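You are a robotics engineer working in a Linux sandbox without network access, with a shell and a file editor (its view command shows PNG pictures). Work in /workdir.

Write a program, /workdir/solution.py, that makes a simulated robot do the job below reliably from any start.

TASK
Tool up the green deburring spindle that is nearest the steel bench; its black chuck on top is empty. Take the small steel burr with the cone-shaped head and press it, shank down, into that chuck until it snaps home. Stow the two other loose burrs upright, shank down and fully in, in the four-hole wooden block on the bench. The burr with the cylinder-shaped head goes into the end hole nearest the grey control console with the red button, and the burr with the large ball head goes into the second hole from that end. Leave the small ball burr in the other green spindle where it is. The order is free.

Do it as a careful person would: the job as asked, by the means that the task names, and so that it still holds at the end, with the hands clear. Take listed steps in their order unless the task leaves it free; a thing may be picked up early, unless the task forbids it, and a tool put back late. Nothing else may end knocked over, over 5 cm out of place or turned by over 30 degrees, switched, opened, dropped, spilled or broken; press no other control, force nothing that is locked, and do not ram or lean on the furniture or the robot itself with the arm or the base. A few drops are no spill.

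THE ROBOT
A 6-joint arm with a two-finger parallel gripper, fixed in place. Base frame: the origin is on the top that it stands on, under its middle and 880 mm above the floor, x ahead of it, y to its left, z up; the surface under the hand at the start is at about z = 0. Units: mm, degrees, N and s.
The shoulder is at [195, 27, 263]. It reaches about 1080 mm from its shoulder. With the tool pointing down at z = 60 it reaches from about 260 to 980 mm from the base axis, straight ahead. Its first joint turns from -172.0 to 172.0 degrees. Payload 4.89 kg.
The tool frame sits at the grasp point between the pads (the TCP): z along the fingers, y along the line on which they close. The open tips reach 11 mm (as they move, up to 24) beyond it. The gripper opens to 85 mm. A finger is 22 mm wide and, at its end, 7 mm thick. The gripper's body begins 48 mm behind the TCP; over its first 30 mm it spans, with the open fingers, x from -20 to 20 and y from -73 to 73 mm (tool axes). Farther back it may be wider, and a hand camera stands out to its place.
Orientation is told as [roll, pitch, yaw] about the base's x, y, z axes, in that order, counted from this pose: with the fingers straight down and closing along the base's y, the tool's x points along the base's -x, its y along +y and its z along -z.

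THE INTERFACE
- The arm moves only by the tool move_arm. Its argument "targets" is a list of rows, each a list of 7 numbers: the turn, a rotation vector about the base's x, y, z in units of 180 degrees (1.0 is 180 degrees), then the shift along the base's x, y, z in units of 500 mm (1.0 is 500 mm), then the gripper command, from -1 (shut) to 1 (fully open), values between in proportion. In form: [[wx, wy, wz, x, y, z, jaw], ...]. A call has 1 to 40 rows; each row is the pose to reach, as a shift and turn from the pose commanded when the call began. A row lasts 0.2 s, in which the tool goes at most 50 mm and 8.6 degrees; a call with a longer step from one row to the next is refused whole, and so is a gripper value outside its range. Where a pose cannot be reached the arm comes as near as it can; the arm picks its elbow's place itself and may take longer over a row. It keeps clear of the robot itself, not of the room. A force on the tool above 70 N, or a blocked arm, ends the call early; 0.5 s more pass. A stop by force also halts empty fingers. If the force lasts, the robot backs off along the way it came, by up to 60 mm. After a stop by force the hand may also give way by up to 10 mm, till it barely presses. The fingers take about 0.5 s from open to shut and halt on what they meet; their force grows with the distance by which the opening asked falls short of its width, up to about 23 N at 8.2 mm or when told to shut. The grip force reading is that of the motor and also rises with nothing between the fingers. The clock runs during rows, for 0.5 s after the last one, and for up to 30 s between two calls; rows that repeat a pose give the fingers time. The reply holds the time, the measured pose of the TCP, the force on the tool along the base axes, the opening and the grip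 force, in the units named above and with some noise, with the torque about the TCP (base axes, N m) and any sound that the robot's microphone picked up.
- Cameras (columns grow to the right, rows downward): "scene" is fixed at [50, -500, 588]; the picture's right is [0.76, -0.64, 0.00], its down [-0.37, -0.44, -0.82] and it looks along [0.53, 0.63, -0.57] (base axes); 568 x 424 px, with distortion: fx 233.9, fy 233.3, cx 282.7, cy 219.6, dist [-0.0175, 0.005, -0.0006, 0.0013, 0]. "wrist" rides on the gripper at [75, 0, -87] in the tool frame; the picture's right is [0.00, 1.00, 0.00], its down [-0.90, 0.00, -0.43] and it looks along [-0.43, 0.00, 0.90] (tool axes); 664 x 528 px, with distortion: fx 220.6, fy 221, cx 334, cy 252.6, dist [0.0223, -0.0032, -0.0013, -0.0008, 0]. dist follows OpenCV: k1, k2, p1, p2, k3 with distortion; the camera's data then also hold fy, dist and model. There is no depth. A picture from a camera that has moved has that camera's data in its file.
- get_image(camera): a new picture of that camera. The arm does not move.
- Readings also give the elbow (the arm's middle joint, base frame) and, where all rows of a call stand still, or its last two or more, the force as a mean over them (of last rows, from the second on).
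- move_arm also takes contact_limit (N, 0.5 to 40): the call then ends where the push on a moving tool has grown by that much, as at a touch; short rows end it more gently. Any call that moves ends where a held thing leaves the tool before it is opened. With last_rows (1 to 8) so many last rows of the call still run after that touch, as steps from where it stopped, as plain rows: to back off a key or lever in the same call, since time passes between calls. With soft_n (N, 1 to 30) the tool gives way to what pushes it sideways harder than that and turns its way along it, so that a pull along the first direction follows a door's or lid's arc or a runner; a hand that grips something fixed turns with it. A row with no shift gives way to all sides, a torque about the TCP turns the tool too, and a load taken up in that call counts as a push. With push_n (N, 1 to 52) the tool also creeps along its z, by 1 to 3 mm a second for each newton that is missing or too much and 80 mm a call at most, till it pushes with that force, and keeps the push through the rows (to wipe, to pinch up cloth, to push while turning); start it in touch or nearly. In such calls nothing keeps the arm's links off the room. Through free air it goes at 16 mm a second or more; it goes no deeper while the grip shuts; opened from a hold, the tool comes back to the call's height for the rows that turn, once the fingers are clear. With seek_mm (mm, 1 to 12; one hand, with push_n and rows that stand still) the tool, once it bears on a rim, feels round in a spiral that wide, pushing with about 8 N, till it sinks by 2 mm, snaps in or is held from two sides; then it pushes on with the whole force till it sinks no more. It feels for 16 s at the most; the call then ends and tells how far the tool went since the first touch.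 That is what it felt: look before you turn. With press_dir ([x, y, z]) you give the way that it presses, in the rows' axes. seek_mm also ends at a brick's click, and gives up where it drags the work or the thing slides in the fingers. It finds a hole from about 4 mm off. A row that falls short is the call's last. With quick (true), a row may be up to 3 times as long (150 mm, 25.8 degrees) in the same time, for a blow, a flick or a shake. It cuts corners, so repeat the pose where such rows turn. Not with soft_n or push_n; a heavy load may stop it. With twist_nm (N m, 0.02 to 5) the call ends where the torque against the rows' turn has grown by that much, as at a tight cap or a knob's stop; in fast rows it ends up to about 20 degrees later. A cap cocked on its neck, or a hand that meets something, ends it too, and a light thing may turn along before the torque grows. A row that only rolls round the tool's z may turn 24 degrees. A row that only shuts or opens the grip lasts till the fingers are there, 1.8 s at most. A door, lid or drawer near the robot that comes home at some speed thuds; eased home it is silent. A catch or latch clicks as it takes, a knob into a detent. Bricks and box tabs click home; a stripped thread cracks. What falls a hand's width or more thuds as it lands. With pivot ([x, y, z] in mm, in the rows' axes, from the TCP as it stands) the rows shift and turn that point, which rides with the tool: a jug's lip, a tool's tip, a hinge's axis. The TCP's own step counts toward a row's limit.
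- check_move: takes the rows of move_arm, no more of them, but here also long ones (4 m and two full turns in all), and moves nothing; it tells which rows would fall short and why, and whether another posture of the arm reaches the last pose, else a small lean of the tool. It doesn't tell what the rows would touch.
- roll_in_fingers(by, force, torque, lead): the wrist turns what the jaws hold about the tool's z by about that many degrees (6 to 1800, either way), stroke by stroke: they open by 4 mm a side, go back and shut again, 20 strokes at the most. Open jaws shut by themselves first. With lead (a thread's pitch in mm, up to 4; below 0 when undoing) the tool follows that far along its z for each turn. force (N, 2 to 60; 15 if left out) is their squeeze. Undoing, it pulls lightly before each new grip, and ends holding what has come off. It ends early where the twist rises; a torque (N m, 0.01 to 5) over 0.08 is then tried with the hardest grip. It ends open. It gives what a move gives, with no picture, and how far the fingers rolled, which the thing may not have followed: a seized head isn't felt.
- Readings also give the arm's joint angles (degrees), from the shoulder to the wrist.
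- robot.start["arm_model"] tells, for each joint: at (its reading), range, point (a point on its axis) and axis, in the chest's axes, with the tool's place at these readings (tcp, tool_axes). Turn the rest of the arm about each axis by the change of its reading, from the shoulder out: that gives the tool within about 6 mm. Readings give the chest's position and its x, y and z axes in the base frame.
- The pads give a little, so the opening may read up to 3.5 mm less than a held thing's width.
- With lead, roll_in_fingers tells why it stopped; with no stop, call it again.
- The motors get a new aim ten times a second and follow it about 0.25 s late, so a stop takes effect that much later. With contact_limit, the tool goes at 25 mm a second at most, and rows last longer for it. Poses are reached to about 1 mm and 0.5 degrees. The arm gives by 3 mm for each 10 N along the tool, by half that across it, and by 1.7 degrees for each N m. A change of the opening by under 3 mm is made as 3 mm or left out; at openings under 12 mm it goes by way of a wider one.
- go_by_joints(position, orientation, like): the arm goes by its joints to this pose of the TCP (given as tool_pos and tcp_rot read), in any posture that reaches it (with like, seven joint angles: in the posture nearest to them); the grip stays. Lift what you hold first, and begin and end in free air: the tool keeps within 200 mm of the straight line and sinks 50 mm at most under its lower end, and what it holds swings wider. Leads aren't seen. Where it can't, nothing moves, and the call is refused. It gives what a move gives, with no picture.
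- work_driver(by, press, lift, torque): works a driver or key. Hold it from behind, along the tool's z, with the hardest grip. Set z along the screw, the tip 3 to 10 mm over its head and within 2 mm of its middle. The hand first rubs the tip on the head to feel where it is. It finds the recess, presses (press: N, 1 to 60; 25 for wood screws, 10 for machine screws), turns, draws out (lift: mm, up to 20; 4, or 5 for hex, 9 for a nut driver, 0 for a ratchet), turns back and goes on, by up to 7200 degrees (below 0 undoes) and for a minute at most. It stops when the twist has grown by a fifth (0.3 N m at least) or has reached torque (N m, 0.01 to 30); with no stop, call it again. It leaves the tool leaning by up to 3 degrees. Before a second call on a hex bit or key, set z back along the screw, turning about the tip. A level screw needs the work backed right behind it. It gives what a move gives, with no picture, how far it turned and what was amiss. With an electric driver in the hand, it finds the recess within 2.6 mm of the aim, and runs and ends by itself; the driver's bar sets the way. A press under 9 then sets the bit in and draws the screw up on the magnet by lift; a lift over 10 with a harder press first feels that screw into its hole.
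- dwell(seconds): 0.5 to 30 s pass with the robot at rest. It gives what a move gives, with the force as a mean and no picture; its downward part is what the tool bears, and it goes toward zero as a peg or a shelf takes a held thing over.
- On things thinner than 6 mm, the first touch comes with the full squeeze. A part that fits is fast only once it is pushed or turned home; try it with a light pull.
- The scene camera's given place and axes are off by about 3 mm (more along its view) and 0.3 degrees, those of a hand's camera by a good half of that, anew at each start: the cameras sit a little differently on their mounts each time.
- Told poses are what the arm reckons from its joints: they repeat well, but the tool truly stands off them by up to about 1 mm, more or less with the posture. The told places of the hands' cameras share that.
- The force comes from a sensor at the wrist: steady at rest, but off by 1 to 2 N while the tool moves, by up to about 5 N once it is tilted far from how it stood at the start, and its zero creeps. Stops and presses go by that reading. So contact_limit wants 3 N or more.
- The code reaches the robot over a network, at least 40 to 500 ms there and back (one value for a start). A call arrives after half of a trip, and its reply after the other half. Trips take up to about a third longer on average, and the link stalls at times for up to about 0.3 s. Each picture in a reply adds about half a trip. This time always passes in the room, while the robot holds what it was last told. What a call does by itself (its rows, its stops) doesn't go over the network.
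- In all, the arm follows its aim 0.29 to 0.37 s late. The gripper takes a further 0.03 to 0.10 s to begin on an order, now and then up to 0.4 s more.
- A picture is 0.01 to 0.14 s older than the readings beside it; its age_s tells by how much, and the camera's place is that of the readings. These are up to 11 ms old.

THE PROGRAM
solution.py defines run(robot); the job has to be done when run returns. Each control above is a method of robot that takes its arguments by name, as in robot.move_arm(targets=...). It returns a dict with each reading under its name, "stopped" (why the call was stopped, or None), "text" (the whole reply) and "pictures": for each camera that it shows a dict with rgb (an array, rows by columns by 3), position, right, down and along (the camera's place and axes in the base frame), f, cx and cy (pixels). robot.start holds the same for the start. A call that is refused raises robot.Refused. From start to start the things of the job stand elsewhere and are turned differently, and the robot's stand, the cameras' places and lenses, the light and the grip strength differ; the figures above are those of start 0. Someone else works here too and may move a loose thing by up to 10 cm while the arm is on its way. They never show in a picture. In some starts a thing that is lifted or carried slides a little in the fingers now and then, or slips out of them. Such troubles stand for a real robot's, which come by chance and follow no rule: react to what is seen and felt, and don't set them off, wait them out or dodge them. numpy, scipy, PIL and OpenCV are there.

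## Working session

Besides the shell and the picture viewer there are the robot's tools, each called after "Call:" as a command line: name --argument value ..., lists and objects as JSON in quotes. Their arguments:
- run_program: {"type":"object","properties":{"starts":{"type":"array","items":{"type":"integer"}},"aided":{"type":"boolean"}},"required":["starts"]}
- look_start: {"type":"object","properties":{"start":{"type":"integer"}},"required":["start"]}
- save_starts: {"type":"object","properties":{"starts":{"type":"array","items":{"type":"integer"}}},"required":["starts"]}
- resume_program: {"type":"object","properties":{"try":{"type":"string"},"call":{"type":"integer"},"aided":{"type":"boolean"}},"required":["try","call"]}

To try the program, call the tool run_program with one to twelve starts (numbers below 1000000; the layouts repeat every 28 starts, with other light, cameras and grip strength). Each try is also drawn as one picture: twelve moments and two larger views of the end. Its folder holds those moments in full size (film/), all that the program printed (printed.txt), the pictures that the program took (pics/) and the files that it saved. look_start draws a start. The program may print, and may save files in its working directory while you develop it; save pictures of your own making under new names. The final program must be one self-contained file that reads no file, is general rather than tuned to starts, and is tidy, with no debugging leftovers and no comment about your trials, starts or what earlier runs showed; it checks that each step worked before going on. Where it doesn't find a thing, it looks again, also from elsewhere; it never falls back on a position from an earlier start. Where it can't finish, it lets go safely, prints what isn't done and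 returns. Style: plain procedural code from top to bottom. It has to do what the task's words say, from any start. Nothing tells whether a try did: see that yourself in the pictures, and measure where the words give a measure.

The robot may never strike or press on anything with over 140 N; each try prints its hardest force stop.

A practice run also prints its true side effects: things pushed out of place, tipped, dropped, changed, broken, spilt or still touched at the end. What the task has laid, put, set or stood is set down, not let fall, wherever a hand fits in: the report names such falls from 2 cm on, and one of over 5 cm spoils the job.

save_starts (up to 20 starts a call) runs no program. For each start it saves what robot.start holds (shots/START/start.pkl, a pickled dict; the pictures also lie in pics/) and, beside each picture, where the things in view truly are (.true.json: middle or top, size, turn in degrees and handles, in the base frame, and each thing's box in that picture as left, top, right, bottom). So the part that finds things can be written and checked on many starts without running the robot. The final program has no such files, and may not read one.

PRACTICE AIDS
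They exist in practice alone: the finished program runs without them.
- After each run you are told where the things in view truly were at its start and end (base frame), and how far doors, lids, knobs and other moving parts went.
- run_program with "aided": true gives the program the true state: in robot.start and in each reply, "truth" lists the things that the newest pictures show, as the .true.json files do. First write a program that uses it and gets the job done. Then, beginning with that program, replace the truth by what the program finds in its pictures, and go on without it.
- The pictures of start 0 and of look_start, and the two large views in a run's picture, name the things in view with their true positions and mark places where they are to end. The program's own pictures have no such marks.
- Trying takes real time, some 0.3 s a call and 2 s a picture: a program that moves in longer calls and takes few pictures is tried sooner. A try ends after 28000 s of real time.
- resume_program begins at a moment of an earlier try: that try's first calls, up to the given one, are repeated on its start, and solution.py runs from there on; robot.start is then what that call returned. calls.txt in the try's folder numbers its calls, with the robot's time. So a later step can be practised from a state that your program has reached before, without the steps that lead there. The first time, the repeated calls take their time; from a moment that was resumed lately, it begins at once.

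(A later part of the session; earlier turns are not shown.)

```bash
cd /workdir && cat src/g_burr.py
```

```text
# ---------------------------------------------------------------- finding the burrs

def head_of(burr):
    return burr.tip + GRIP_AT[burr.kind] * burr.axis


def is_lying(burr):
    """Whether the burr lies or leans rather than stands."""
    return angle_between(burr.axis, UP) > 12


def hole_of(job, burr):
    """The number of the block's hole that the burr stands in, or None."""
    for index in range(4):
        if not is_lying(burr) and norm((burr.tip - hole_mouth(job, index))[:2]) < 5:
            return index
    return None


def on_bench(kind, head, axis):
    """A burr that rests on the bench, with its head over this place."""
    tip = head - GRIP_AT[kind] * axis
    return Record(kind=kind, tip=np.r_[tip[:2], 3.0 * (axis[2] < 0.5)], axis=axis, floor=None)


def in_hole(kind, mouth, depth):
    return Record(kind=kind, tip=mouth - depth * UP, axis=UP, floor=mouth[2] + 1.5)


def open_sight(job, eye, point):
    """Whether neither the block nor other furniture stands between the eye and the point."""
    near = to_cell(job, point + np.arange(3, 60, 3)[:, None] * unit(eye - point))
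    line = np.linspace(point + 25 * unit(eye - point), eye, 25)
    return (box_distance(near, *job.furniture["block"][:2]).min() > -1
            and furniture_gap(job, line).min() > -12)


def good_views(job, views, point, count):
    """The views that show this point largest."""
    showing = [view for view in views if in_sight(view, project(view, point[None]))[0]
               and open_sight(job, view.origin, point)]
    return sorted(showing, key=lambda view: norm(view.origin - point))[:count]


def refit(views, burr, reaches=(3, 2, 1.5, 1, 1)):
    """Fit a resting burr anew, as free as its way of resting leaves it."""
    if is_lying(burr):
        frame, spread = turn([0, 0, bearing(burr.axis)]), (3, 3, 0.6, 10, 0.5)
    elif burr.floor is None:
        frame, spread = np.eye(3), (3, 3, 0.6, 0.3, 0.3)
    else:
        frame, spread = np.eye(3), (1.2, 1.2, 0.6, 1.5, 1.5)
    return fit_burr(views, burr.kind, free_pose(burr.kind, burr.tip, burr.axis, frame), spread,
                    floor=burr.floor, reaches=reaches)


def dark_spots(job, view, level):
    """Places on this level over the bench that look like a burr's dark head."""
    x, y = np.meshgrid(np.arange(-450, 112, 1.5), np.arange(-520, 450, 1.5))
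    grid = from_cell(job, np.stack([x, y, np.full_like(x, level)], -1))
    pixels = project(view, grid)
    grey = cv2.GaussianBlur(sample(view.grey, pixels), (0, 0), 0.8)
    ground = cv2.morphologyEx(grey, cv2.MORPH_CLOSE, disc(19))
    dark = cv2.GaussianBlur((ground - grey) / (ground + 15) * in_sight(view, pixels), (0, 0), 2.2)
    spots = grid[(dark > 0.2) & (dark >= cv2.dilate(dark, np.ones((7, 7), np.uint8)))]
    return spots[furniture_gap(job, spots) > -6]


def likeness(view, heads, axes):
    """How much darker than their flanks and ends burrs with these heads and axes would be."""
    along = np.array([-33, -27, -21, -15, -10, -2, 2.0])[:, None]
    flank = np.array([6.5, 6.5, 6.5, 6.5, 7, 9, 9])[:, None]
    spine = heads[:, None] + along * axes[:, None]
    side = unit(np.cross(axes, view.origin - heads))[:, None]
    pixels = project(view, np.stack([spine, spine + flank * side, spine - flank * side]))
    inside, left, right = sample(view.grey, pixels)
    outside = np.minimum(left, right)
    contrast = np.tanh(4 * (outside - inside) / (outside + inside + 20)) * in_sight(view, pixels[0])
    ends = sample(view.grey, project(view, heads[:, None] + np.array([[-52], [22]]) * axes[:, None]))
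    lit = np.clip((ends - inside[:, [0, -1]]) / (outside - inside + 1)[:, [0, -1]].clip(1), 0, 1)
    return contrast.mean(1) * (0.4 + 0.3 * lit.sum(1))


def bench_guesses(job, views):
    """Guesses (likeness, head, axis) at burrs that stand or lie on the bench, the best first."""
    lying = unit([heading(degrees) + 0.065 * UP for degrees in range(0, 360, 6)])
    for view in views:
        if not hasattr(view, "guesses"):
            view.guesses = []
            for level, axes in ((39.0, UP[None]), (5.5, lying)):
                for head in dark_spots(job, view, level):
                    merit = likeness(view, np.tile(head, (len(axes), 1)), axes)
                    if merit.max() > 0.3 and open_sight(job, view.origin, head):
                        view.guesses.append((head, axes[merit.argmax()]))
    rated = []
    for head, axis in [guess for view in views for guess in view.guesses]:
        merits = sorted(likeness(view, head[None], axis[None])[0]
                        for view in good_views(job, views, head, 4))[-3:]
        rated.append((sum(merits) / max(len(merits), min(len(views), 2)), head, axis))
    distinct = []
    for merit, head, axis in sorted(rated, key=lambda guess: -guess[0]):
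        if merit > 0.25 and not any(norm(head - other) < 6 and axis @ way > 0.9
                                    for _, other, way in distinct):
            distinct.append((merit, head, axis))
    return distinct


def name_burr(views, guesses):
    """Fit guesses of each kind at one burr; the best fit notes its lead over the other kinds."""
    fits = sorted((refit(views, guess) for guess in guesses), key=lambda fit: -fit.support)
    best = fits[0]
    best.lead = best.support - max(fit.support for fit in fits if fit.kind != best.kind)
    best.scale = sorted([pixels_per_mm(view, head_of(best)) for view, support
                         in zip(views, best.supports) if support > 0.5] + [0, 0])[-2]
    return best


def name_on_bench(views, head, axis):
    slides = (-4, 0, 4) if axis[2] < 0.5 else (0,)
    return name_burr(views, [on_bench(kind, head + slide * axis, axis)
                             for kind in SHAPES for slide in slides])


def overlap(burr, other):
    return np.linalg.norm(burr_balls(burr)[0][:, None] - burr_balls(other)[0], axis=2).min() < 4.5


def sightings(job, views):
    """What may be burrs in the block or on the bench, the best fit first."""
    fits = []
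    for index in range(4):
        mouth = hole_mouth(job, index)
        showing = good_views(job, views, mouth + 15 * UP, 4)
        if showing and all(find_hole(view, mouth, 1.5, HOLE_RADIUS) is None for view in showing):
            fits.append(name_burr(showing, [in_hole(kind, mouth, HOLE_DEPTH) for kind in SHAPES]))
    for _, head, axis in bench_guesses(job, views)[:8]:
        fits.append(name_on_bench(good_views(job, views, head, 4), head, axis))
    distinct = []
    for fit in sorted(fits, key=lambda fit: -fit.support):
        if fit.support > 0.4 and not any(overlap(fit, other) for other in distinct):
            distinct.append(fit)
    return distinct


def is_sure(fit):
    return fit.support > 0.68 and fit.lead > 0.05 and fit.scale > 0.7


def changes(view, earlier):
    """A view divided by an earlier one from the same pose, so that only what is new stays dark."""
    pixels = np.moveaxis(np.indices(view.grey.shape)[::-1], 0, -1)
    places = on_level(view, pixels, BLOCK_TOP / 2).reshape(*view.grey.shape, 3)
    now, before = (cv2.GaussianBlur(each.rgb @ np.float32([0.7, 0.3, 0]), (0, 0), 0.6)
                   for each in (view, earlier))
    ratio = (now + 15) / (sample(before, project(earlier, places)) + 15)
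    grey = 150 * np.minimum(ratio / np.median(ratio[view.free > 0]), 1)
    return Record(**{**vars(view), "grey": grey, "free": view.free & earlier.free})


def new_shapes(job, views):
    """Guesses (head, axis) at burrs in any position, from views of the changes around the block."""
    grid = from_cell(job, np.mgrid[-210:220:3, -150:300:3, 4:72:3].T)
    darks = []
    for view in views:
        pixels = project(view, grid)
        darks.append((1 - sample(cv2.GaussianBlur(view.grey, (0, 0), 1.5), pixels) / 150)
                     * in_sight(view, pixels))
    dark = np.sort(darks, 0)[-3:-1].mean(0)
    for burr in job.burrs.values():
        dark[segment_distance(grid, burr.tip, burr.tip + LENGTH[burr.kind] * burr.axis) < 10] = 0
    axes = np.array([np.sqrt(1 - rise ** 2) * heading(137.5 * index) + rise * UP
                     for index, rise in enumerate(np.linspace(-0.1, 1, 500))])
    order = np.argsort(-dark, axis=None)[:min((dark > 0.15).sum(), 500)]
    rated = []
    for head in grid.reshape(-1, 3)[order]:
        merit = np.sort([likeness(view, np.tile(head, (500, 1)), axes) for view in views], 0)[-3:].mean(0)
        merit[head[2] - GRIP_AT["cone"] * axes[:, 2] < -3] = 0
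        rated.append((merit.max(), head, axes[merit.argmax()]))
    guesses = []
    for merit, head, axis in sorted(rated, key=lambda guess: -guess[0]):
        if merit > 0.2 and all(norm(head - other) > 7 for other, _ in guesses):
            guesses.append((head, axis))
    return guesses[:5]


def fit_anyhow(views, kind, head, axis):
    """Fit a burr that may rest in any way, from several starts around a guess."""
    frame = np.linalg.svd(axis[None])[2].T
    moved = free_pose(kind, head - GRIP_AT[kind] * axis, axis, frame)
    starts = np.random.default_rng(0).normal(0, (3, 1, 1, 3, 3), (12, 5))
    return max((fit_burr(views, kind, free_pose(kind, *moved(start), frame), (2, 2, 2, 5, 5))
                for start in starts), key=lambda fit: fit.support)


def find_newcomers(job, kinds, views):
    """Find missing burrs in views of the changes."""
    found = []
    for head, axis in new_shapes(job, views):
        showing = good_views(job, views, head - 10 * axis, 4)
        fits = [fit_anyhow(showing, kind, head, axis) for kind in SHAPES if len(showing) > 1]
        found += [fit for fit in fits if fit.kind in kinds
                  and fit.support > max(0.5, *(other.support - 0.03 for other in fits))]
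    for fit in sorted(found, key=lambda fit: -fit.support):
        if fit.kind not in job.burrs and not any(overlap(fit, other) for other in job.burrs.values()):
            fit.lead, job.burrs[fit.kind] = 0.0, fit


def look_at(job, point, count=2):
    """Close pictures of a point, each from another side."""
    views, eyes = [], []
    now = bearing(-job.rot[:, 0])
    for apart in (25, 12):
        for back, height in ((110, 170), (160, 180), (210, 200), (150, 260), (120, 330)):
            for swing in sorted(range(-180, 180, 20), key=abs):
                eye = np.r_[point[:2], height + max(point[2] - 45, 0)] - back * heading(now + swing)
                rot = attitude(now + swing)
                pos = eye - rot @ CAMERA_IN_TOOL
                if (len(views) < count and len(eyes) < count + 2 and open_sight(job, eye, point)
                        and all(angle_between(eye - point, other - point) > apart for other in eyes)
                        and clearance(job, pos, rot, 85) > 8):
                    views += go_and_look(job, pos, rot)
                    eyes.append(eye)
    return views


def find_burrs(job, kinds, views, spots=(), changed=()):
    """Find these burrs; where the views leave doubt, look closer and then from other places."""
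    stations, spots, visited = list(STATIONS), list(spots), []
    while True:
        doubts = []
        for fit in sightings(job, views[-8:]):
            near = [kind for kind, known in job.burrs.items()
                    if norm(head_of(fit) - head_of(known)) < 9]
            if is_sure(fit) and all(
                    kind in kinds and (kind not in job.burrs or fit.lead > job.burrs[kind].lead)
                    for kind in near + [fit.kind]):
                for kind in near:
                    del job.burrs[kind]
                job.burrs[fit.kind] = fit
            elif not near:
                doubts.append(fit)
        spots = [head_of(fit) for fit in doubts if fit.support > (0.66 if stations else 0.5)] + spots
        spots = [spot for spot in spots if all(norm(spot - place) > 12 for place in visited)]
        if all(kind in job.burrs for kind in kinds):
            return
        if len(changed) > 2:
            find_newcomers(job, kinds, changed)
            changed = ()
        elif spots and len(visited) < 10:
            visited.append(spots[0])
            views = views + look_at(job, spots[0], 3)
        elif stations:
            *place, yaw = stations.pop(0)
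            views = views + look_from(job, from_cell(job, place), bearing(job.frame[:, 0]) + yaw)
        else:
            return


def find_again(job, kinds):
    """Find burrs that have gone astray, with the help of the first pictures of the block."""
    pairs = [(view, earlier) for earlier in job.survey
             for view in go_and_look(job, earlier.pos, earlier.rot)]
    find_burrs(job, kinds, [view for view, _ in pairs], [job.last_seen * [1, 1, 0] + 30 * UP],
               [changes(*pair) for pair in pairs])
```

```bash
cd /workdir && cat src/h_pick.py
```

```text
# ---------------------------------------------------------------- taking a burr

def in_tool(burr, pos, rot):
    return Record(kind=burr.kind, tip=(burr.tip - pos) @ rot, axis=burr.axis @ rot)


def held_tip(job):
    return job.pos + job.rot @ job.held.tip


def slant_of(held):
    """The angle from the fingers' direction to the held burr's shank, towards the camera."""
    return float(np.degrees(np.arctan2(-held.axis[0], -held.axis[2])))


def grip_pose(grip, burr):
    """The pose in which the pads take the burr, at the grip's distance from its tip."""
    spot, reach = burr.tip + grip.at * burr.axis, finger_reach(grip.width)
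    if not is_lying(burr):
        rot = attitude(grip.yaw, grip.lean)
        return spot - rot @ [grip.shift, 0, reach - 9], rot
    # The lowest edge of the pads stays just over the bench, with the burr just inside it.
    rot = attitude(grip.yaw + wrap(2 * (bearing(burr.axis) + grip.skew - grip.yaw)) / 2, grip.lean)
    radius = HEAD_RADIUS[burr.kind] if grip.at > 31 else 3.0
    inset = (radius - 0.8) / (abs(rot[2, 0]) + abs(rot[2, 2]))
    return spot - rot @ [np.sign(grip.lean) * (11 - inset) + grip.shift, 0, reach - inset], rot


def head_grip(kind, yaw, lean, shift=0, opening=OPEN):
    return Record(at=GRIP_AT[kind], width=11, skew=0, yaw=yaw, lean=lean, shift=shift, opening=opening)


def room_to_grip(job, grip, burr):
    """The clearance of the hand in a grip and on its way there."""
    pos, rot = grip_pose(grip, burr)
    # The fingertips have to come near what the burr stands in or lies on.
    room = clearance(job, pos + 3 * UP * is_lying(burr), rot, grip.opening, burr.kind)
    if room < -1.5:
        return room
    return min(room + 7 * (burr.floor is not None), 10,
               clearance(job, pos - 22 * rot[:, 2], rot, grip.opening, burr.kind))


def upright_attitudes(held, rot):
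    """Attitudes of the hand, all the way round, in which the held burr stands upright."""
    upright = turn_between(rot @ held.axis, UP) @ rot
    return [turn([0, 0, swing]) @ upright for swing in range(0, 360, 8)]


def room_at_hole(job, held, rot, hole):
    """The clearance of the hand as it sets the burr into a hole and lets go of it."""
    pos = hole.mouth - hole.depth * UP - rot @ held.tip
    return min(clearance(job, pos, rot, OPEN, ignore=held.kind),
               clearance(job, pos + (hole.depth + 12) * UP, rot, 11, ignore=held.kind) - 1)


def suits(job, held, hole):
    """Whether the burr, as it is held, can be set into the hole with room to spare."""
    return -8 < slant_of(held) < 38 and sum(room_at_hole(job, held, rot, hole) > 4
                                            for rot in upright_attitudes(held, FINGERS_DOWN)) > 3


def handling_cost(job, held, hole):
    """How much it counts against a grip that the burr has to be swivelled in it afterwards."""
    if suits(job, held, hole):
        return 0
    return 6 if plan_swivel(job, held) else np.inf


def plan_grip(job, burr, hole, avoid=()):
    """The best grip by the head for a burr that is to go into a hole, or None."""
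    now = bearing(-job.rot[:, 0])
    if is_lying(burr):
        choices = product(LOW_GRIPS, bearing(burr.axis) + np.array([0, 180]))
    else:
        choices = product(product((15, 7, 24, 0, 33, -12, 40, -24, 45, -33, -42, -54), (0, -5, 5)),
                          now + np.array(sorted(range(-180, 180, 6), key=abs)))
    best, costs = Record(merit=-np.inf), {}
    for ((lean, shift), yaw), opening in product(choices, (OPEN, 17)):
        grip = head_grip(burr.kind, yaw, lean, shift, opening)
        cost = 0.25 * abs(lean - 15 * (not is_lying(burr))) + 0.6 * abs(shift) + 0.4 * (OPEN - opening)
        cost += 0.008 * abs(wrap(yaw - now))
        cost += 4 * sum(abs(wrap(yaw - other.yaw)) < 30 and lean == other.lean for other in avoid)
        room = room_to_grip(job, grip, burr) if 10 - cost > best.merit else -np.inf
        if room > -1.5:
            held = in_tool(burr, *grip_pose(grip, burr))
            slant = round(slant_of(held))
            if slant not in costs:
                costs[slant] = handling_cost(job, held, hole)
            grip.merit = room + 2 * min(room - 2, 0) - cost - costs[slant]
            best = max(best, grip, key=lambda grip: grip.merit)
    return best if np.isfinite(best.merit) else None


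def plan_pinch(job, burr, avoid=()):
    """The best grip anywhere on a lying burr, across it or from end to end, or None."""
    length, pinches = LENGTH[burr.kind], []
    holds = [(length / 2, length, skew, length + 8) for skew in (90, 82, 98, 72, 108)]
    holds += [(at, width, skew, width + gap) for at, width in ((3, 6), (14, 6), (GRIP_AT[burr.kind], 11))
              for skew, gap in ((0, 6), (0, 13), (-20, 13), (20, 13), (-40, 28), (40, 28))]
    for (at, width, skew, opening), (lean, shift), swing in product(
            holds, LOW_GRIPS + ((0, -7.5), (0, 7.5)), (0, 180)):
        grip = Record(at=at, width=width, skew=skew, yaw=bearing(burr.axis) + skew + swing,
                      lean=lean, shift=shift, opening=opening)
        room = room_to_grip(job, grip, burr)
        if room > -1.5 and clearance(job, *grip_pose(grip, burr), opening) > min(room, 0) - 3.1:
            grip.merit = min(room, 5) - 0.2 * abs(shift) - 0.03 * abs(lean) - 0.04 * abs(skew)
            grip.merit -= 4 * sum(other.at == at for other in avoid)
            pinches.append(grip)
    return max(pinches, key=lambda grip: grip.merit, default=None)


def grasp(job, kind, grip):
    """Close in on a burr, looking again on the way, and grip it. Tells whether it did."""
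    burr, views = job.burrs[kind], []
    for back, opening in ((70, 45), (42, 45), (42, grip.opening), (22, grip.opening)):
        pos, rot = grip_pose(grip, burr)
        pos = pos - back * rot[:, 2]
        if back > 22 and (len(views) > 1 or clearance(job, pos, rot, opening) < 3):
            continue
        set_jaws(job, opening)
        if views:
            glide(job, [(pos, rot)], 15.0)
        else:
            travel(job, pos, rot)
        views.append(look(job))
        fit = refit(views[-1:], burr)
        if fit.support < 0.5 or norm(head_of(fit) - head_of(burr)) > 5:
            return False
        burr = job.burrs[kind] = refit(views, fit, (1.5, 1, 1))
    rivals = [refit(views, Record(kind=other, tip=burr.tip + slide * burr.axis, axis=burr.axis,
                                  floor=burr.floor))
              for other in SHAPES if other != kind for slide in ((-3, 0, 3) if is_lying(burr) else (0,))]
    if max(rival.support for rival in rivals) > burr.support + 0.04:
        return False
    pos, rot = grip_pose(grip, burr)
    if is_lying(burr):
        glide(job, [(pos + 3 * UP, rot)], 10.0)
        feel(job, -6 * UP, stride=1.0)
        nudge(job, (finger_reach(grip.width) - finger_reach(grip.opening) + 0.2) * UP)
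    else:
        land(job, pos, rot, rot.T @ (head_of(burr) - pos), 0.6)
    set_jaws(job, 0)
    if job.width < grip.width - 4:
        let_go(job)
        return False
    job.held = in_tool(burr, job.pos, job.rot)
    if abs(grip.skew) < 45:
        job.held.tip[1], job.held.axis = 0.0, unit(job.held.axis * [1, 0, 1])
    del job.burrs[kind]
    return True


def lift(job):
    """Raise the burr just gripped out of its hole or off the bench."""
    if abs(to_cell(job, held_tip(job))[0]) < 5 and (job.rot @ job.held.axis)[2] > 0.5:
        rise = (HOLE_DEPTH + 10) * UP
    elif clearance(job, job.pos + 20 * UP, job.rot, job.width) > 0:
        rise = 20 * UP
    else:
        rise = 6 * UP - 15 * job.rot[:, 2]
    glide(job, [(job.aim[0] + rise, job.aim[1])], 6.0)


def swivel_poses(job, held, side, y):
    """Poses that bring the shank aslant to a side of the block and swing it upright against it."""
    inward = side * job.frame[:, 0]
    sense = np.sign(slant_of(held) - BEST_SLANT)
    upright = attitude(bearing(-sense * inward))
    swing = min(abs(slant_of(held) - BEST_SLANT), 45)
    poses = []
    for share in np.linspace(0, 1, 25):
        lean = (1 - share) * (sense * slant_of(held) - swing) + share * sense * BEST_SLANT
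        rot = turn(lean * np.cross(UP, inward)) @ upright
        tilt = np.radians(swing * max(1 - 1.3 * share, 0))
        tip = from_cell(job, [-side * (BLOCK_SIDE + 3 * np.cos(tilt)), y, 18 - 7 * share])
        head = tip + GRIP_AT[held.kind] * (np.cos(tilt) * UP - np.sin(tilt) * inward)
        poses.append((head - rot @ head_of(held), rot))
    return [(poses[0][0] - 10 * inward, poses[0][1]), *poses, (poses[-1][0] - 10 * inward, rot)]


def plan_swivel(job, held):
    """The poses of the swivel that has the most room, or None."""
    ways = [swivel_poses(job, held, side, y) for side in (1, -1) for y in (0, 36, -36, 62)]
    rooms = [min(10, *(clearance(job, *pose, 11, held.kind) for pose in way[::3])) for way in ways]
    return ways[np.argmax(rooms)] if max(rooms) > 0 else None


def straighten(job):
    """Swivel the held burr to the slant that suits every hole, by pushing it against the block."""
    poses = plan_swivel(job, job.held)
    if poses is None:
        raise Stuck(f"no room to stand the {job.held.kind} burr up")
    travel(job, *poses[0])
    if not send(job, poses[1:-1] + poses[-2:-1], contact_limit=18):
        axis = UP @ job.rot
        job.held.tip, job.held.axis = head_of(job.held) - GRIP_AT[job.held.kind] * axis, axis
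    glide(job, [(job.aim[0] + poses[-1][0] - poses[-2][0], job.aim[1])], 8.0)


def let_go(job):
    """Open the fingers and draw them back from what they held."""
    job.held = None
    set_jaws(job, min(job.width + 13, 85))
    glide(job, [(job.aim[0] - 25 * job.aim[1][:, 2], job.aim[1])], 10.0)


def lay_down(job, attitudes):
    """Set the held burr down on the open bench, where there is room to take it up again."""
    kind, (spots, sizes), choices = job.held.kind, burr_balls(job.held), []
    for x, y, rot in product((-65, -100, -135, 58), (15, 55, 105, -25), attitudes):
        low = min((spots @ rot[2] - sizes).min(), (hand_shape(job, job.width)[1] @ rot[2]).min())
        pos = from_cell(job, [x, y, 12 - low]) - rot @ spots.mean(0) * [1, 1, 0]
        laid = on_bench(kind, pos + rot @ head_of(job.held), rot @ job.held.axis)
        rooms = [room_to_grip(job, head_grip(kind, bearing(laid.axis) + swing, 0), laid)
                 for swing in (0, 180)]
        merit = min(clearance(job, pos, rot, job.width + 13, carried=job.held), 6) + max(rooms)
        choices.append((merit - 0.005 * pose_distance((pos, rot), job.aim), pos, rot))
    travel(job, *max(choices, key=lambda choice: choice[0])[1:])
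    feel(job, -55 * UP, stride=1.0)
    job.last_seen = job.pos + job.rot @ head_of(job.held)
    let_go(job)
```

```bash
cd /workdir && cat src/i_place.py src/j_main.py; cat dev/mk.sh dev/dbg.py dev/stress.py dev/sum.sh dev/ssum.sh
```

```text
# ---------------------------------------------------------------- setting a burr into a hole

def gauge(job, views, slips, floor=None):
    """See how the burr sits in the fingers, in pictures with several backgrounds.

    It may have shifted, swayed between the pads or swivelled on them. The fit that explains
    the most edges with the least change is taken. Tells whether that fit is a clear one.
    """
    for view in views:
        view.origin, view.axes = views[-1].origin, views[-1].axes
    kind, axis, across = job.held.kind, job.rot @ job.held.axis, job.rot[:, 1]
    frame = np.column_stack([unit(np.cross(across, axis)), across, axis])
    moved = free_pose(kind, held_tip(job), axis, frame)
    fits = []
    for (shift, slide), sway, swivel in product(*slips):
        start = np.array([shift, 0, slide, sway, swivel])
        fit = fit_burr(views, kind, free_pose(kind, *moved(start), frame), (0.7, 0.4, 0.2, 1.5, 4),
                       floor=floor)
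        change = norm((start + fit.numbers) / (1, 0.4, 1.5, 5, 7))
        fit.merit = (fit.support - 0.35) * fit.size / 60 - 0.2 * np.tanh(change ** 2 / 40)
        fits.append(fit)
    best = max(fits, key=lambda fit: fit.merit)
    if best.support > 0.45:
        job.held = in_tool(best, job.pos, job.rot)
    return best.support > 0.45


def hover(job, hole, rot, slips):
    """Hold the burr upright ever nearer the hole and gauge it there. Gives the hole's mouth."""
    views = []
    for step, berth in enumerate(hole.berths + hole.berths[-1:] * 2, 1):
        rot = turn_between(rot @ job.held.axis, UP) @ rot
        sight = rot @ (job.held.tip - CAMERA_IN_TOOL)
        beyond = max(berth - 14 * norm(sight[:2]) / abs(sight[2]), 0) * unit(sight * [1, 1, 0])
        places = [hole.mouth + 14 * UP + share * beyond - rot @ job.held.tip for share in (1, 0.5, 0)]
        places = [pos for pos in places if clearance(job, pos, rot, 11, carried=job.held) > 0]
        if not places:
            return None
        travel(job, places[0], rot)
        views.append(look(job))
        if step >= len(hole.berths):
            if not gauge(job, views[-3:], slips if step == len(hole.berths) else SMALL_SLIPS):
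                return None
            if angle_between(job.rot @ job.held.axis, UP) < 1.2:
                break
    seen = find_hole(views[-1], hole.mouth, 2, hole.radius)
    return hole.mouth if seen is None else seen


def depth_in(job, mouth):
    return mouth[2] - held_tip(job)[2]


def touch_rim(job, hole):
    """Touch the rim with the tip, which tells how far from the camera the tip is."""
    rot, sight = job.aim[1], job.held.tip - CAMERA_IN_TOOL
    spot = hole.mouth + hole.rim * unit(rot[:, 1] * [1, 1, 0])
    glide(job, [(spot + 10 * UP - rot @ job.held.tip, rot)], 10.0)
    if not feel(job, -21 * UP, 2.5, 1.0):
        return False
    job.held.tip = job.held.tip + sight * depth_in(job, spot) / (rot @ sight)[2]
    glide(job, [(job.aim[0] + 10 * UP, rot)], 10.0)
    return True


def lower_straight(job, mouth):
    rot = job.aim[1]
    land(job, mouth + 3 * UP - rot @ job.held.tip, rot, job.held.tip)
    feel(job, -7.5 * UP, 2.5, 0.7)


def tilted(job, rot, tip, side, tilt=TILT):
    """The pose with the held burr's tip at this place and its head tilted to a side."""
    rot = turn(tilt * np.cross(UP, side)) @ rot
    return tip - rot @ job.held.tip, rot


def tilting_sides(job, rot, mouth):
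    """The sides, in the plane of the pads, to which there is room to tilt the burr at a mouth."""
    ahead = np.cross(rot[:, 1], UP)
    return [side for side in (-unit(ahead), unit(ahead))
            if clearance(job, *tilted(job, rot, mouth - 2 * UP, side), 11) > 1]


def tilt_in(job, mouth, side):
    """Dip the edge of the tilted tip into the mouth, slide it to the far wall and stand it up."""
    rot = job.aim[1]
    glide(job, [(job.aim[0] + 4 * UP, rot)], 10.0)
    land(job, *tilted(job, rot, mouth - 1.8 * side + 2 * UP, side), job.held.tip, 0.35)
    zero = force_at_rest(job)[2]
    settle(job, zero + 0.9)
    for _ in range(12):
        if (held_tip(job) - mouth) @ side > 0.8:
            break
        # The tip only slides while it barely presses.
        push = job.force[2] - zero
        nudge(job, 0.45 * side + (0.25 if push > 1.5 else -0.1 if push < 0.3 else 0) * UP)
    settle(job, zero + 2.2)
    tip = job.aim[0] + job.aim[1] @ job.held.tip
    back = (mouth + 0.4 * side - tip) * [1, 1, 0]
    poses = [tilted(job, rot, tip + min(2 * share, 1) * back - share * (0.6 + 1.5 * share) * UP,
                    side, TILT * (1 - share)) for share in np.linspace(0, 1, 12)]
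    send(job, poses + poses[-1:] * 3)


def sink(job, hole, mouth):
    """Lower a shank that has entered to the bottom; where it jams, it is set upright anew."""
    for attempt in range(5):
        before = depth_in(job, mouth)
        feel(job, -(hole.depth + 3 - before) * UP, 3.0 if before < 2 else 5.0, 1.0)
        depth = depth_in(job, mouth)
        if not 0.7 < depth < hole.depth - 1.5 or (attempt > 1 and depth < 2):
            return
        if gauge(job, [look(job)], SMALL_SLIPS, mouth[2] + 1):
            rot = turn_between(job.rot @ job.held.axis, UP) @ job.rot
            goal = mouth - (depth_in(job, mouth) + 0.4) * UP - rot @ job.held.tip, rot
            if pose_distance(goal, job.aim) < 45:
                send(job, [between(job, job.aim, goal, share) for share in (*np.arange(1, 7) / 6, 1)],
                     contact_limit=10)


def stands_in(job, hole, mouth):
    """Whether a picture shows the held burr's shank in the hole."""
    burr = refit([look(job)], in_hole(job.held.kind, mouth, depth_in(job, mouth)))
    return burr.support > 0.45 and norm((burr.tip + hole.depth * burr.axis - mouth)[:2]) < 2.5


def choose_attitude(job, hole, tried):
    """The roomiest attitude, not tried yet, in which the held burr stands upright at the hole."""
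    choices = []
    for rot in upright_attitudes(job.held, job.rot):
        yaw, room = bearing(rot[:, 1]) - 90, room_at_hole(job, job.held, rot, hole)
        if room > 0:
            merit = min(room, 8) + 1.5 * len(tilting_sides(job, rot, hole.mouth))
            merit -= 0.03 * abs(wrap(yaw - hole.yaw))
            choices.append((merit - sum(abs(wrap(yaw - other)) < 20 for other in tried), yaw, rot))
    if not choices:
        raise Stuck(f"no room to set the {job.held.kind} burr in as it is held")
    _, yaw, rot = max(choices, key=lambda choice: choice[0])
    tried.append(yaw)
    return rot


def insert(job, hole):
    """Bring the held burr's shank into the hole, as far as it goes under a light push."""
    tried = []
    for attempt in range(8):
        if abs(job.width - 2 * HEAD_RADIUS[job.held.kind]) > 1.8:
            raise Stuck(f"the {job.held.kind} burr is not held by its head")
        if not suits(job, job.held, hole) and attempt % 2 == 0:
            straighten(job)
        if (hover(job, hole, choose_attitude(job, hole, tried), LARGE_SLIPS) is None
                or room_at_hole(job, job.held, job.aim[1], hole) < -1):
            continue
        mouth = hover(job, hole, job.aim[1], SMALL_SLIPS) if touch_rim(job, hole) else None
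        if mouth is not None:
            lower_straight(job, mouth)
            sides = tilting_sides(job, job.aim[1], mouth)
            if abs(depth_in(job, mouth)) < 2 and sides:
                # Tilting swivels the burr a little, so the sides take turns.
                tilt_in(job, mouth, sides[attempt % len(sides)])
            sink(job, hole, mouth)
            if depth_in(job, mouth) > 8 and stands_in(job, hole, mouth):
                return in_hole(job.held.kind, mouth, min(depth_in(job, mouth), hole.depth))
        glide(job, [(job.aim[0] + (depth_in(job, hole.mouth) + 14) * UP, job.aim[1])], 8.0)
    raise Stuck(f"the {job.held.kind} burr did not go into its hole")


def press(job, kind, hole, most):
    """Push a burr down with the end of one finger, until it snaps or the push is the most."""
    top = job.burrs[kind].tip + LENGTH[kind] * UP
    point = np.array([0, 3.5, finger_reach(0)])
    rot = max((attitude(hole.yaw + swing, lean) for lean in (0, -7, 7, 14)
               for swing in (0, 30, -30, 60, -60, 90, -90, 135, -135, 180)),
              key=lambda rot: min(clearance(job, top - rot @ point, rot, 0, ignore=kind), 5))
    set_jaws(job, min(job.opening, OPEN))
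    travel(job, top + 16 * UP - rot @ point, rot)
    set_jaws(job, 0)
    land(job, top + 6 * UP - rot @ point, rot, point, 0.6)
    zero = force_at_rest(job)[2]
    feel(job, -(hole.depth + 6) * UP, 3.0, 1.0)
    for _ in range(25):
        if job.force[2] - zero > most or job.snapped and kind == "cone":
            break
        nudge(job, -UP)
    glide(job, [(np.r_[job.aim[0][:2], top[2] + point[2] + 25], rot)], 10.0)


# ---------------------------------------------------------------- the job

def block_hole(job, index):
    return Record(mouth=hole_mouth(job, index), depth=HOLE_DEPTH, radius=HOLE_RADIUS, rim=9,
                  berths=(48, 30, 12), yaw=bearing(job.frame[:, 0]))


def goal_hole(job, kind):
    return job.chuck if kind == "cone" else block_hole(job, GOAL_HOLE[kind])


def stands_at(burr, hole):
    return not is_lying(burr) and norm((burr.tip - hole.mouth)[:2]) < 5


def is_free(job, hole):
    return hole is not None and not any(stands_at(burr, hole) for burr in job.burrs.values())


def spare_holes(job):
    return [hole for index in (3, 2) for hole in [block_hole(job, index)] if is_free(job, hole)]


def plan_move(job, kind):
    """How to take a burr and where to: its own hole or, while that is taken, a spare one."""
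    burr, goal = job.burrs[kind], goal_hole(job, kind)
    holes = [goal] * is_free(job, goal) + spare_holes(job) * (hole_of(job, burr) in (0, 1))
    grip = holes and plan_grip(job, burr, holes[0], job.tried[kind])
    return Record(kind=kind, grip=grip, hole=holes[0]) if grip else None


def take(job, kind, grip):
    """Grip a burr and lift it. Where that fails, the burr has to be found anew."""
    job.at_work = [kind]
    job.tried[kind].append(grip)
    if not grasp(job, kind, grip):
        job.last_seen = head_of(job.burrs.pop(kind))
        raise Lost(f"the {kind} burr was not where it had been seen")
    job.tried[kind].clear()
    lift(job)


def move_next(job, kinds):
    """Move the burr that has the best grip; one that lies awkwardly is first laid in the open."""
    job.at_work = kinds
    moves = filter(None, (plan_move(job, kind) for kind in kinds))
    move = max(moves, key=lambda move: move.grip.merit + 3 * (move.kind == "ball"), default=None)
    if move:
        take(job, move.kind, move.grip)
        return set_into(job, move.hole)
    for kind in kinds:
        pinch = is_lying(job.burrs[kind]) and plan_pinch(job, job.burrs[kind], job.tried[kind])
        if pinch:
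            job.patience[kind] -= 1
            take(job, kind, pinch)
            return lay_down(job, [turn([0, 0, swing]) @ job.rot for swing in range(0, 360, 30)])
    raise Stuck(f"no grip with room for the {' or the '.join(kinds)} burr")


def set_into(job, hole):
    burr = insert(job, hole)
    job.burrs[burr.kind] = burr
    let_go(job)


def put_aside(job):
    """Free the hand: the held burr goes into a spare hole or else onto the open bench."""
    for hole in spare_holes(job)[:1]:
        try:
            return set_into(job, hole)
        except Stuck:
            if not job.held:
                raise
    lay_down(job, upright_attitudes(job.held, job.rot)[::4] + [job.rot])


def holds_fast(job):
    """Try the burr in the chuck with a light pull."""
    burr = job.burrs["cone"]
    grip = plan_grip(job, burr, job.chuck)
    if grip is None or not grasp(job, "cone", grip):
        return False
    start, zero = job.aim[0], force_at_rest(job)[2]
    for _ in range(6):
        if zero - job.force[2] < 3:
            nudge(job, 0.6 * UP)
    fast = zero - job.force[2] >= 3
    nudge(job, start - job.aim[0])
    job.burrs["cone"] = burr
    let_go(job)
    return fast


def inspect(job, kind):
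    """See that this very burr stands in its hole. Gives how far it stands out too high, or None."""
    hole = goal_hole(job, kind)
    views = look_at(job, hole.mouth + 15 * UP)
    fit = name_burr(views, [in_hole(other, hole.mouth, hole.depth - high)
                            for other in SHAPES for high in (0, 4, 8)])
    if fit.support < 0.4 or fit.kind != kind and fit.lead > 0.04:
        job.last_seen = head_of(job.burrs.pop(kind))
        return None
    if fit.kind != kind:
        fit = refit(views, job.burrs[kind])
    job.burrs[kind] = fit
    return fit.tip[2] - (hole.mouth[2] - hole.depth)


def drive_home(job, kind):
    """Finish a burr that stands in its own hole. Tells whether it is home."""
    hole = goal_hole(job, kind)
    if kind == "cone":
        for most in (32, 45):
            press(job, kind, hole, most)
            if job.snapped or holds_fast(job):
                return inspect(job, kind) is not None
        return False
    high = inspect(job, kind)
    if high is not None and high > 1.5:
        press(job, kind, hole, 8)
        high = inspect(job, kind)
    return high is not None and high < 2


def next_step(job, todo):
    """Do the next thing that is needed: put a burr aside, or finish, find or move one."""
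    if job.held:
        job.at_work = [job.held.kind]
        return put_aside(job)
    for kind in todo:
        if kind in job.burrs and stands_at(job.burrs[kind], goal_hole(job, kind)):
            job.at_work = [kind]
            if not drive_home(job, kind):
                raise Stuck(f"the {kind} burr is not seen to be home")
            return job.done.add(kind)
    job.at_work = [kind for kind in todo if kind not in job.burrs]
    if job.at_work:
        find_again(job, job.at_work)
    known = [kind for kind in todo if kind in job.burrs]
    if not known:
        raise Stuck(f"the {' and the '.join(todo)} burr could not be found")
    return move_next(job, known)


def start_job(robot):
    job = Record(robot=robot, hands={}, furniture={}, burrs={}, held=None, spindle=None, chuck=None,
                 mount=np.zeros(6), opening=85.0, snapped=False, done=set(), at_work=[],
                 tried={kind: [] for kind in SHAPES}, patience=dict.fromkeys(SHAPES, 15))
    job.arm = measure_arm(robot.start["arm_model"], np.array(robot.start["chest position"], float))
    take_readings(job, robot.start)
    job.aim = job.pos, job.rot
    return job


def look_around(job):
    """Find the block, the burrs and the chuck."""
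    pictures = job.robot.start["pictures"]
    survey_cell(job, [make_view(pictures["scene"]),
                      make_view(pictures["wrist"], job.pos, job.rot, job.width)])
    job.survey, job.last_seen = locate_holes(job), job.origin
    find_burrs(job, list(SHAPES), job.survey)
    try:
        job.chuck = Record(mouth=locate_chuck(job), depth=CHUCK_DEPTH, radius=BORE_RADIUS, rim=3,
                           berths=(38, 27, 17), yaw=chuck_yaw(job))
    except Stuck as trouble:
        print(trouble)


def work(job):
    """Take steps until each burr is home or has given too much trouble."""
    for _ in range(60):
        todo = [kind for kind in SHAPES
                if kind not in job.done and job.patience[kind] > 0 and goal_hole(job, kind)]
        if not todo:
            return
        try:
            next_step(job, todo)
        except Stuck as trouble:
            print(trouble)
            for kind in job.at_work:
                job.patience[kind] -= 1 if isinstance(trouble, Lost) else 4


def withdraw(job):
    """Leave the empty hand open and well above the bench."""
    if job.held:
        with suppress(Lost):
            put_aside(job)
    if job.furniture:
        look_from(job, from_cell(job, [-110, 50, 330]), bearing(job.frame[:, 0]))


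def run(robot):
    job = start_job(robot)
    for steps in ((look_around, work), (withdraw,)):
        try:
            for step in steps:
                step(job)
        except (Stuck, robot.Refused) as trouble:
            print(trouble)
    for kind in SHAPES:
        if kind not in job.done:
            print(f"Not done: the {kind} burr is not home.")
cd /workdir; cat src/*.py dev/dbg.py "$@" > solution.py; python3 -m py_compile solution.py

# ---- development only
import time as _time, pickle as _pickle
np.set_printoptions(precision=2, suppress=True, linewidth=200)
TRUE = {}; VIEWS = []; _LOG = open('log.txt', 'w')
def log(job, *a):
    print(f'[{job.robot.n} {job.robot.t:.0f}s]', *a, file=_LOG, flush=True)
class Spy:
    def __init__(self, robot):
        self.robot, self.start, self.Refused = robot, robot.start, robot.Refused
        self.n = 0; self.t = 0
        self.note(robot.start)
    def note(self, r):
        for t in r.get('truth', []) or []:
            TRUE[t['name']] = t
        self.t = r.get('time', self.t)
    def __getattr__(self, name):
        f = getattr(self.robot, name)
        def call(**kw):
            r = f(**kw); self.n += 1; self.note(r); self.text = [l for l in r['text'].split('\n') if not l.startswith(('time', 'tool_pos', 'wrist_', 'gripper_', 'chest'))]
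            odd = [l for l in r['text'].split('\n') if l.startswith('heard')]
            if odd or r.get('stopped') and ('contact_limit' not in kw or 'as much as was asked' not in r['stopped']):
                print(f'[{self.n}] !!', r['stopped'], odd, r['wrist_force'], r['tool_pos'], r['gripper_width'], file=_LOG, flush=True)
            return r
        return call
_look = look
def look(job):
    v = _look(job)
    VIEWS.append(dict(n=job.robot.n, pos=job.pos, rot=job.rot, width=job.width, mount=job.mount.copy(), truth={k: t for k, t in TRUE.items() if 'burr' in k or 'chuck' in k}))
    with open('views.pkl', 'wb') as f: _pickle.dump(VIEWS, f)
    return v
NAME = dict(cone='cone burr', cylinder='cylinder burr', ball='large ball burr')
def _wrap(name, after):
    f = globals()[name]
    def g(job, *a, **k):
        try: r = f(job, *a, **k)
        except Stuck as e:
            log(job, name, 'RAISED', e); raise
        after(job, r, *a, **k); return r
    globals()[name] = g
def _g(job, r, *a):
    h = job.held; t = TRUE.get(NAME[h.kind])
    c = job.pos + job.rot @ (h.tip + LENGTH[h.kind] / 2 * h.axis)
    log(job, '  gauge', r, 'tip', h.tip.round(1), 'ax', np.degrees(h.axis[:2]).round(), f'tilt {angle_between(job.rot @ h.axis, UP):.1f}', 'w', job.width, *(('err', (c - t['centre']).round(1), t['tilt']) if t else ()))
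_wrap('gauge', _g)
for _n in ('lower_straight', 'tilt_in'):
    _wrap(_n, lambda job, r, mouth, *a, _n=_n: log(job, '  ' + _n, (held_tip(job) - mouth).round(1)))
_wrap('sink', lambda job, r, hole, mouth: log(job, '  sink', (held_tip(job) - mouth).round(1)))
_wrap('stands_in', lambda job, r, *a: log(job, '  stands_in', r))
_wrap('plan_move', lambda job, r, k: log(job, 'move', k, r and (np.array([r.grip.yaw, r.grip.lean, r.grip.shift, r.grip.opening, r.grip.merit]).round(1), to_cell(job, r.hole.mouth).round())))
_wrap('straighten', lambda job, r: log(job, ' straighten', job.held.axis, to_cell(job, held_tip(job)).round(), job.width))
_wrap('grasp', lambda job, r, *a, **k: log(job, ' grasp', a[0], r, job.width, *((round(head_of(job.held)[2], 1), round(job.force[2], 1)) if r and a[0] == 'cylinder' else ())))
_wrap('hover', lambda job, r, hole, rot, s: log(job, '  hover', None if r is None else r - hole.mouth, f'yaw {bearing(job.rot[:,1]) - 90 - bearing(job.frame[:,0]):.0f}'))
_wrap('sightings', lambda job, r, *a: log(job, '  sight', [f'{f.kind[:3]} {to_cell(job, head_of(f)).round()} {f.support:.2f} {f.lead:.2f} {f.scale:.1f}' for f in r]))
_wrap('press', lambda job, r, *a: log(job, ' press', a[0], job.snapped))
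_wrap('holds_fast', lambda job, r, *a: log(job, ' holds_fast', r))
_wrap('inspect', lambda job, r, kind: log(job, ' inspect', kind, r and round(r, 1), kind in job.burrs and round(job.burrs[kind].support, 2), kind in job.burrs and round(getattr(job.burrs[kind], 'lead', -1), 2)))
_wrap('plan_pinch', lambda job, r, b, *a: log(job, ' pinch', to_cell(job, head_of(b)).round(), round(bearing(b.axis @ job.frame)), r and (r.at, r.skew, r.lean, r.shift, r.opening, round(r.merit, 1))))
_wrap('lay_down', lambda job, r, k: log(job, ' laid', to_cell(job, job.last_seen).round()))
_wrap('find_newcomers', lambda job, r, kinds, v: log(job, ' newcomers', [(k, round(job.burrs[k].support, 2)) for k in kinds if k in job.burrs]))
_wrap('put_aside', lambda job, r: log(job, ' put aside'))
_wrap('insert', lambda job, r, *a: None)
_wrap('touch_rim', lambda job, r, *a: log(job, '  touch', r, job.held.tip.round(1)))
_glide = glide
def glide(job, route, *a):
    start = job.aim
    try: _glide(job, route, *a)
    except Stuck as e:
        log(job, 'GLIDE', [(p.round(), np.round([bearing(-r[:, 0]), np.degrees(np.arcsin(r[2, 0]))])) for p, r in [start, *route, (job.pos, job.rot)]], job.robot.text); raise
def save_job(job):
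    with open('job.pkl', 'wb') as f: _pickle.dump({k: v for k, v in vars(job).items() if k not in ('robot', 'hands', 'survey')} | {'hands': {}}, f)
_wrap('look_around', lambda job, r: (save_job(job), log(job, 'chuck', job.chuck and job.chuck.mouth)))
_wrap('work', lambda job, r: log(job, 'DONE', job.done))
_run = run
def run(robot):
    _run(Spy(robot))
class Got(Exception): pass
def set_into(job, hole): raise Got()
def told(job, kind):
    t = TRUE.get(NAME[kind])
    return t and (to_cell(job, np.array(t['centre'])).round(), t.get('tilt'))
def drop_pose(job, rng, wide):
    for _ in range(300):
        tip = from_cell(job, [rng.uniform(-wide, wide), rng.uniform(-65, 85), rng.choice([42, 42, 42, 55, 80])])
        rot = turn([0, 0, rng.uniform(0, 360)]) @ job.rot
        if rng.random() < .7 and not is_lying(Record(axis=-job.held.axis)): rot = turn_between(rot @ job.held.axis, UP) @ rot
        pos = tip - rot @ job.held.tip
        if clearance(job, pos, rot, 24, carried=job.held) > 3: return pos, rot
def run(robot):
    robot = Spy(robot); job = start_job(robot); look_around(job)
    rng = np.random.default_rng(int(abs(job.origin[0] * 100)) % 9973)
    alive = ['ball', 'cylinder', 'cone']; drops = 0
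    while alive and drops < DROPS:
        kind = alive[0]; job.patience[kind] = 10; got = False
        for step in range(8):
            if job.patience[kind] <= 0: break
            try:
                if kind not in job.burrs:
                    TRUE.pop(NAME[kind], None)
                    find_again(job, [kind]); b = job.burrs.get(kind)
                    log(job, 'FOUND', kind, b and (to_cell(job, b.tip + LENGTH[kind] / 2 * b.axis).round(), round(bearing(b.axis @ job.frame)), round(b.axis[2], 2)), 'true', told(job, kind))
                    if not b: break
                job.chuck, keep = block_hole(job, 3), job.chuck
                job.chuck = block_hole(job, 2) if not is_free(job, job.chuck) else job.chuck
                try: move_next(job, [kind])
                finally: job.chuck = keep
            except Got: got = True; break
            except Stuck as e:
                log(job, 'stuck', e); job.patience[kind] -= 1 if isinstance(e, Lost) else 5
                if job.held: got = True; break
        if not got:
            log(job, 'GIVEUP', kind, told(job, kind)); alive.pop(0); job.burrs.pop(kind, None); continue
        try:
            travel(job, *drop_pose(job, rng, 55))
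            job.last_seen = held_tip(job) * [1, 1, 0]; log(job, 'DROP', kind, to_cell(job, held_tip(job)).round()); job.held = None
            set_jaws(job, 24)
        except Lost: log(job, 'DROP (slip)')
        drops += 1; alive.append(alive.pop(0))
    log(job, 'END', drops)
DROPS = 12
# brief logs of the last run
n=${1:-$(ls /workdir/runs | tail -1 | cut -d_ -f1)}
for d in /workdir/runs/${n}_*; do echo "== $d"; grep -v -E "gauge True|hover \[|sight|stands_in True|press cone True|\] move |chuck \[" $d/log.txt | sed -E "s/ +/ /g; s/^\[([0-9]+) [0-9]+s\]/\1/; s/\[ /[/g; s/ \]/]/g; s/lower_straight/low/; s/ True//; s/!! None \['heard: snap'\].*/SNAP/" | cut -c1-150 | tr '\n' ';'; echo; done
n=${1:-$(ls /workdir/runs | tail -1 | cut -d_ -f1)}
for d in /workdir/runs/${n}_*; do echo "== $d"; grep -E "FOUND|GIVEUP|stuck|newcom|pinch|laid|!!|END|grasp.*False|DROP" $d/log.txt | sed -E "s/ +/ /g; s/^\[([0-9]+) [0-9]+s\]/\1/; s/\[ /[/g; s/ \]/]/g; s/array//g; s/np.float64//g; s/\.,//g; s/\.\]/]/g; s/[()]//g; s/ ,/,/g" | cut -c1-130; done
```

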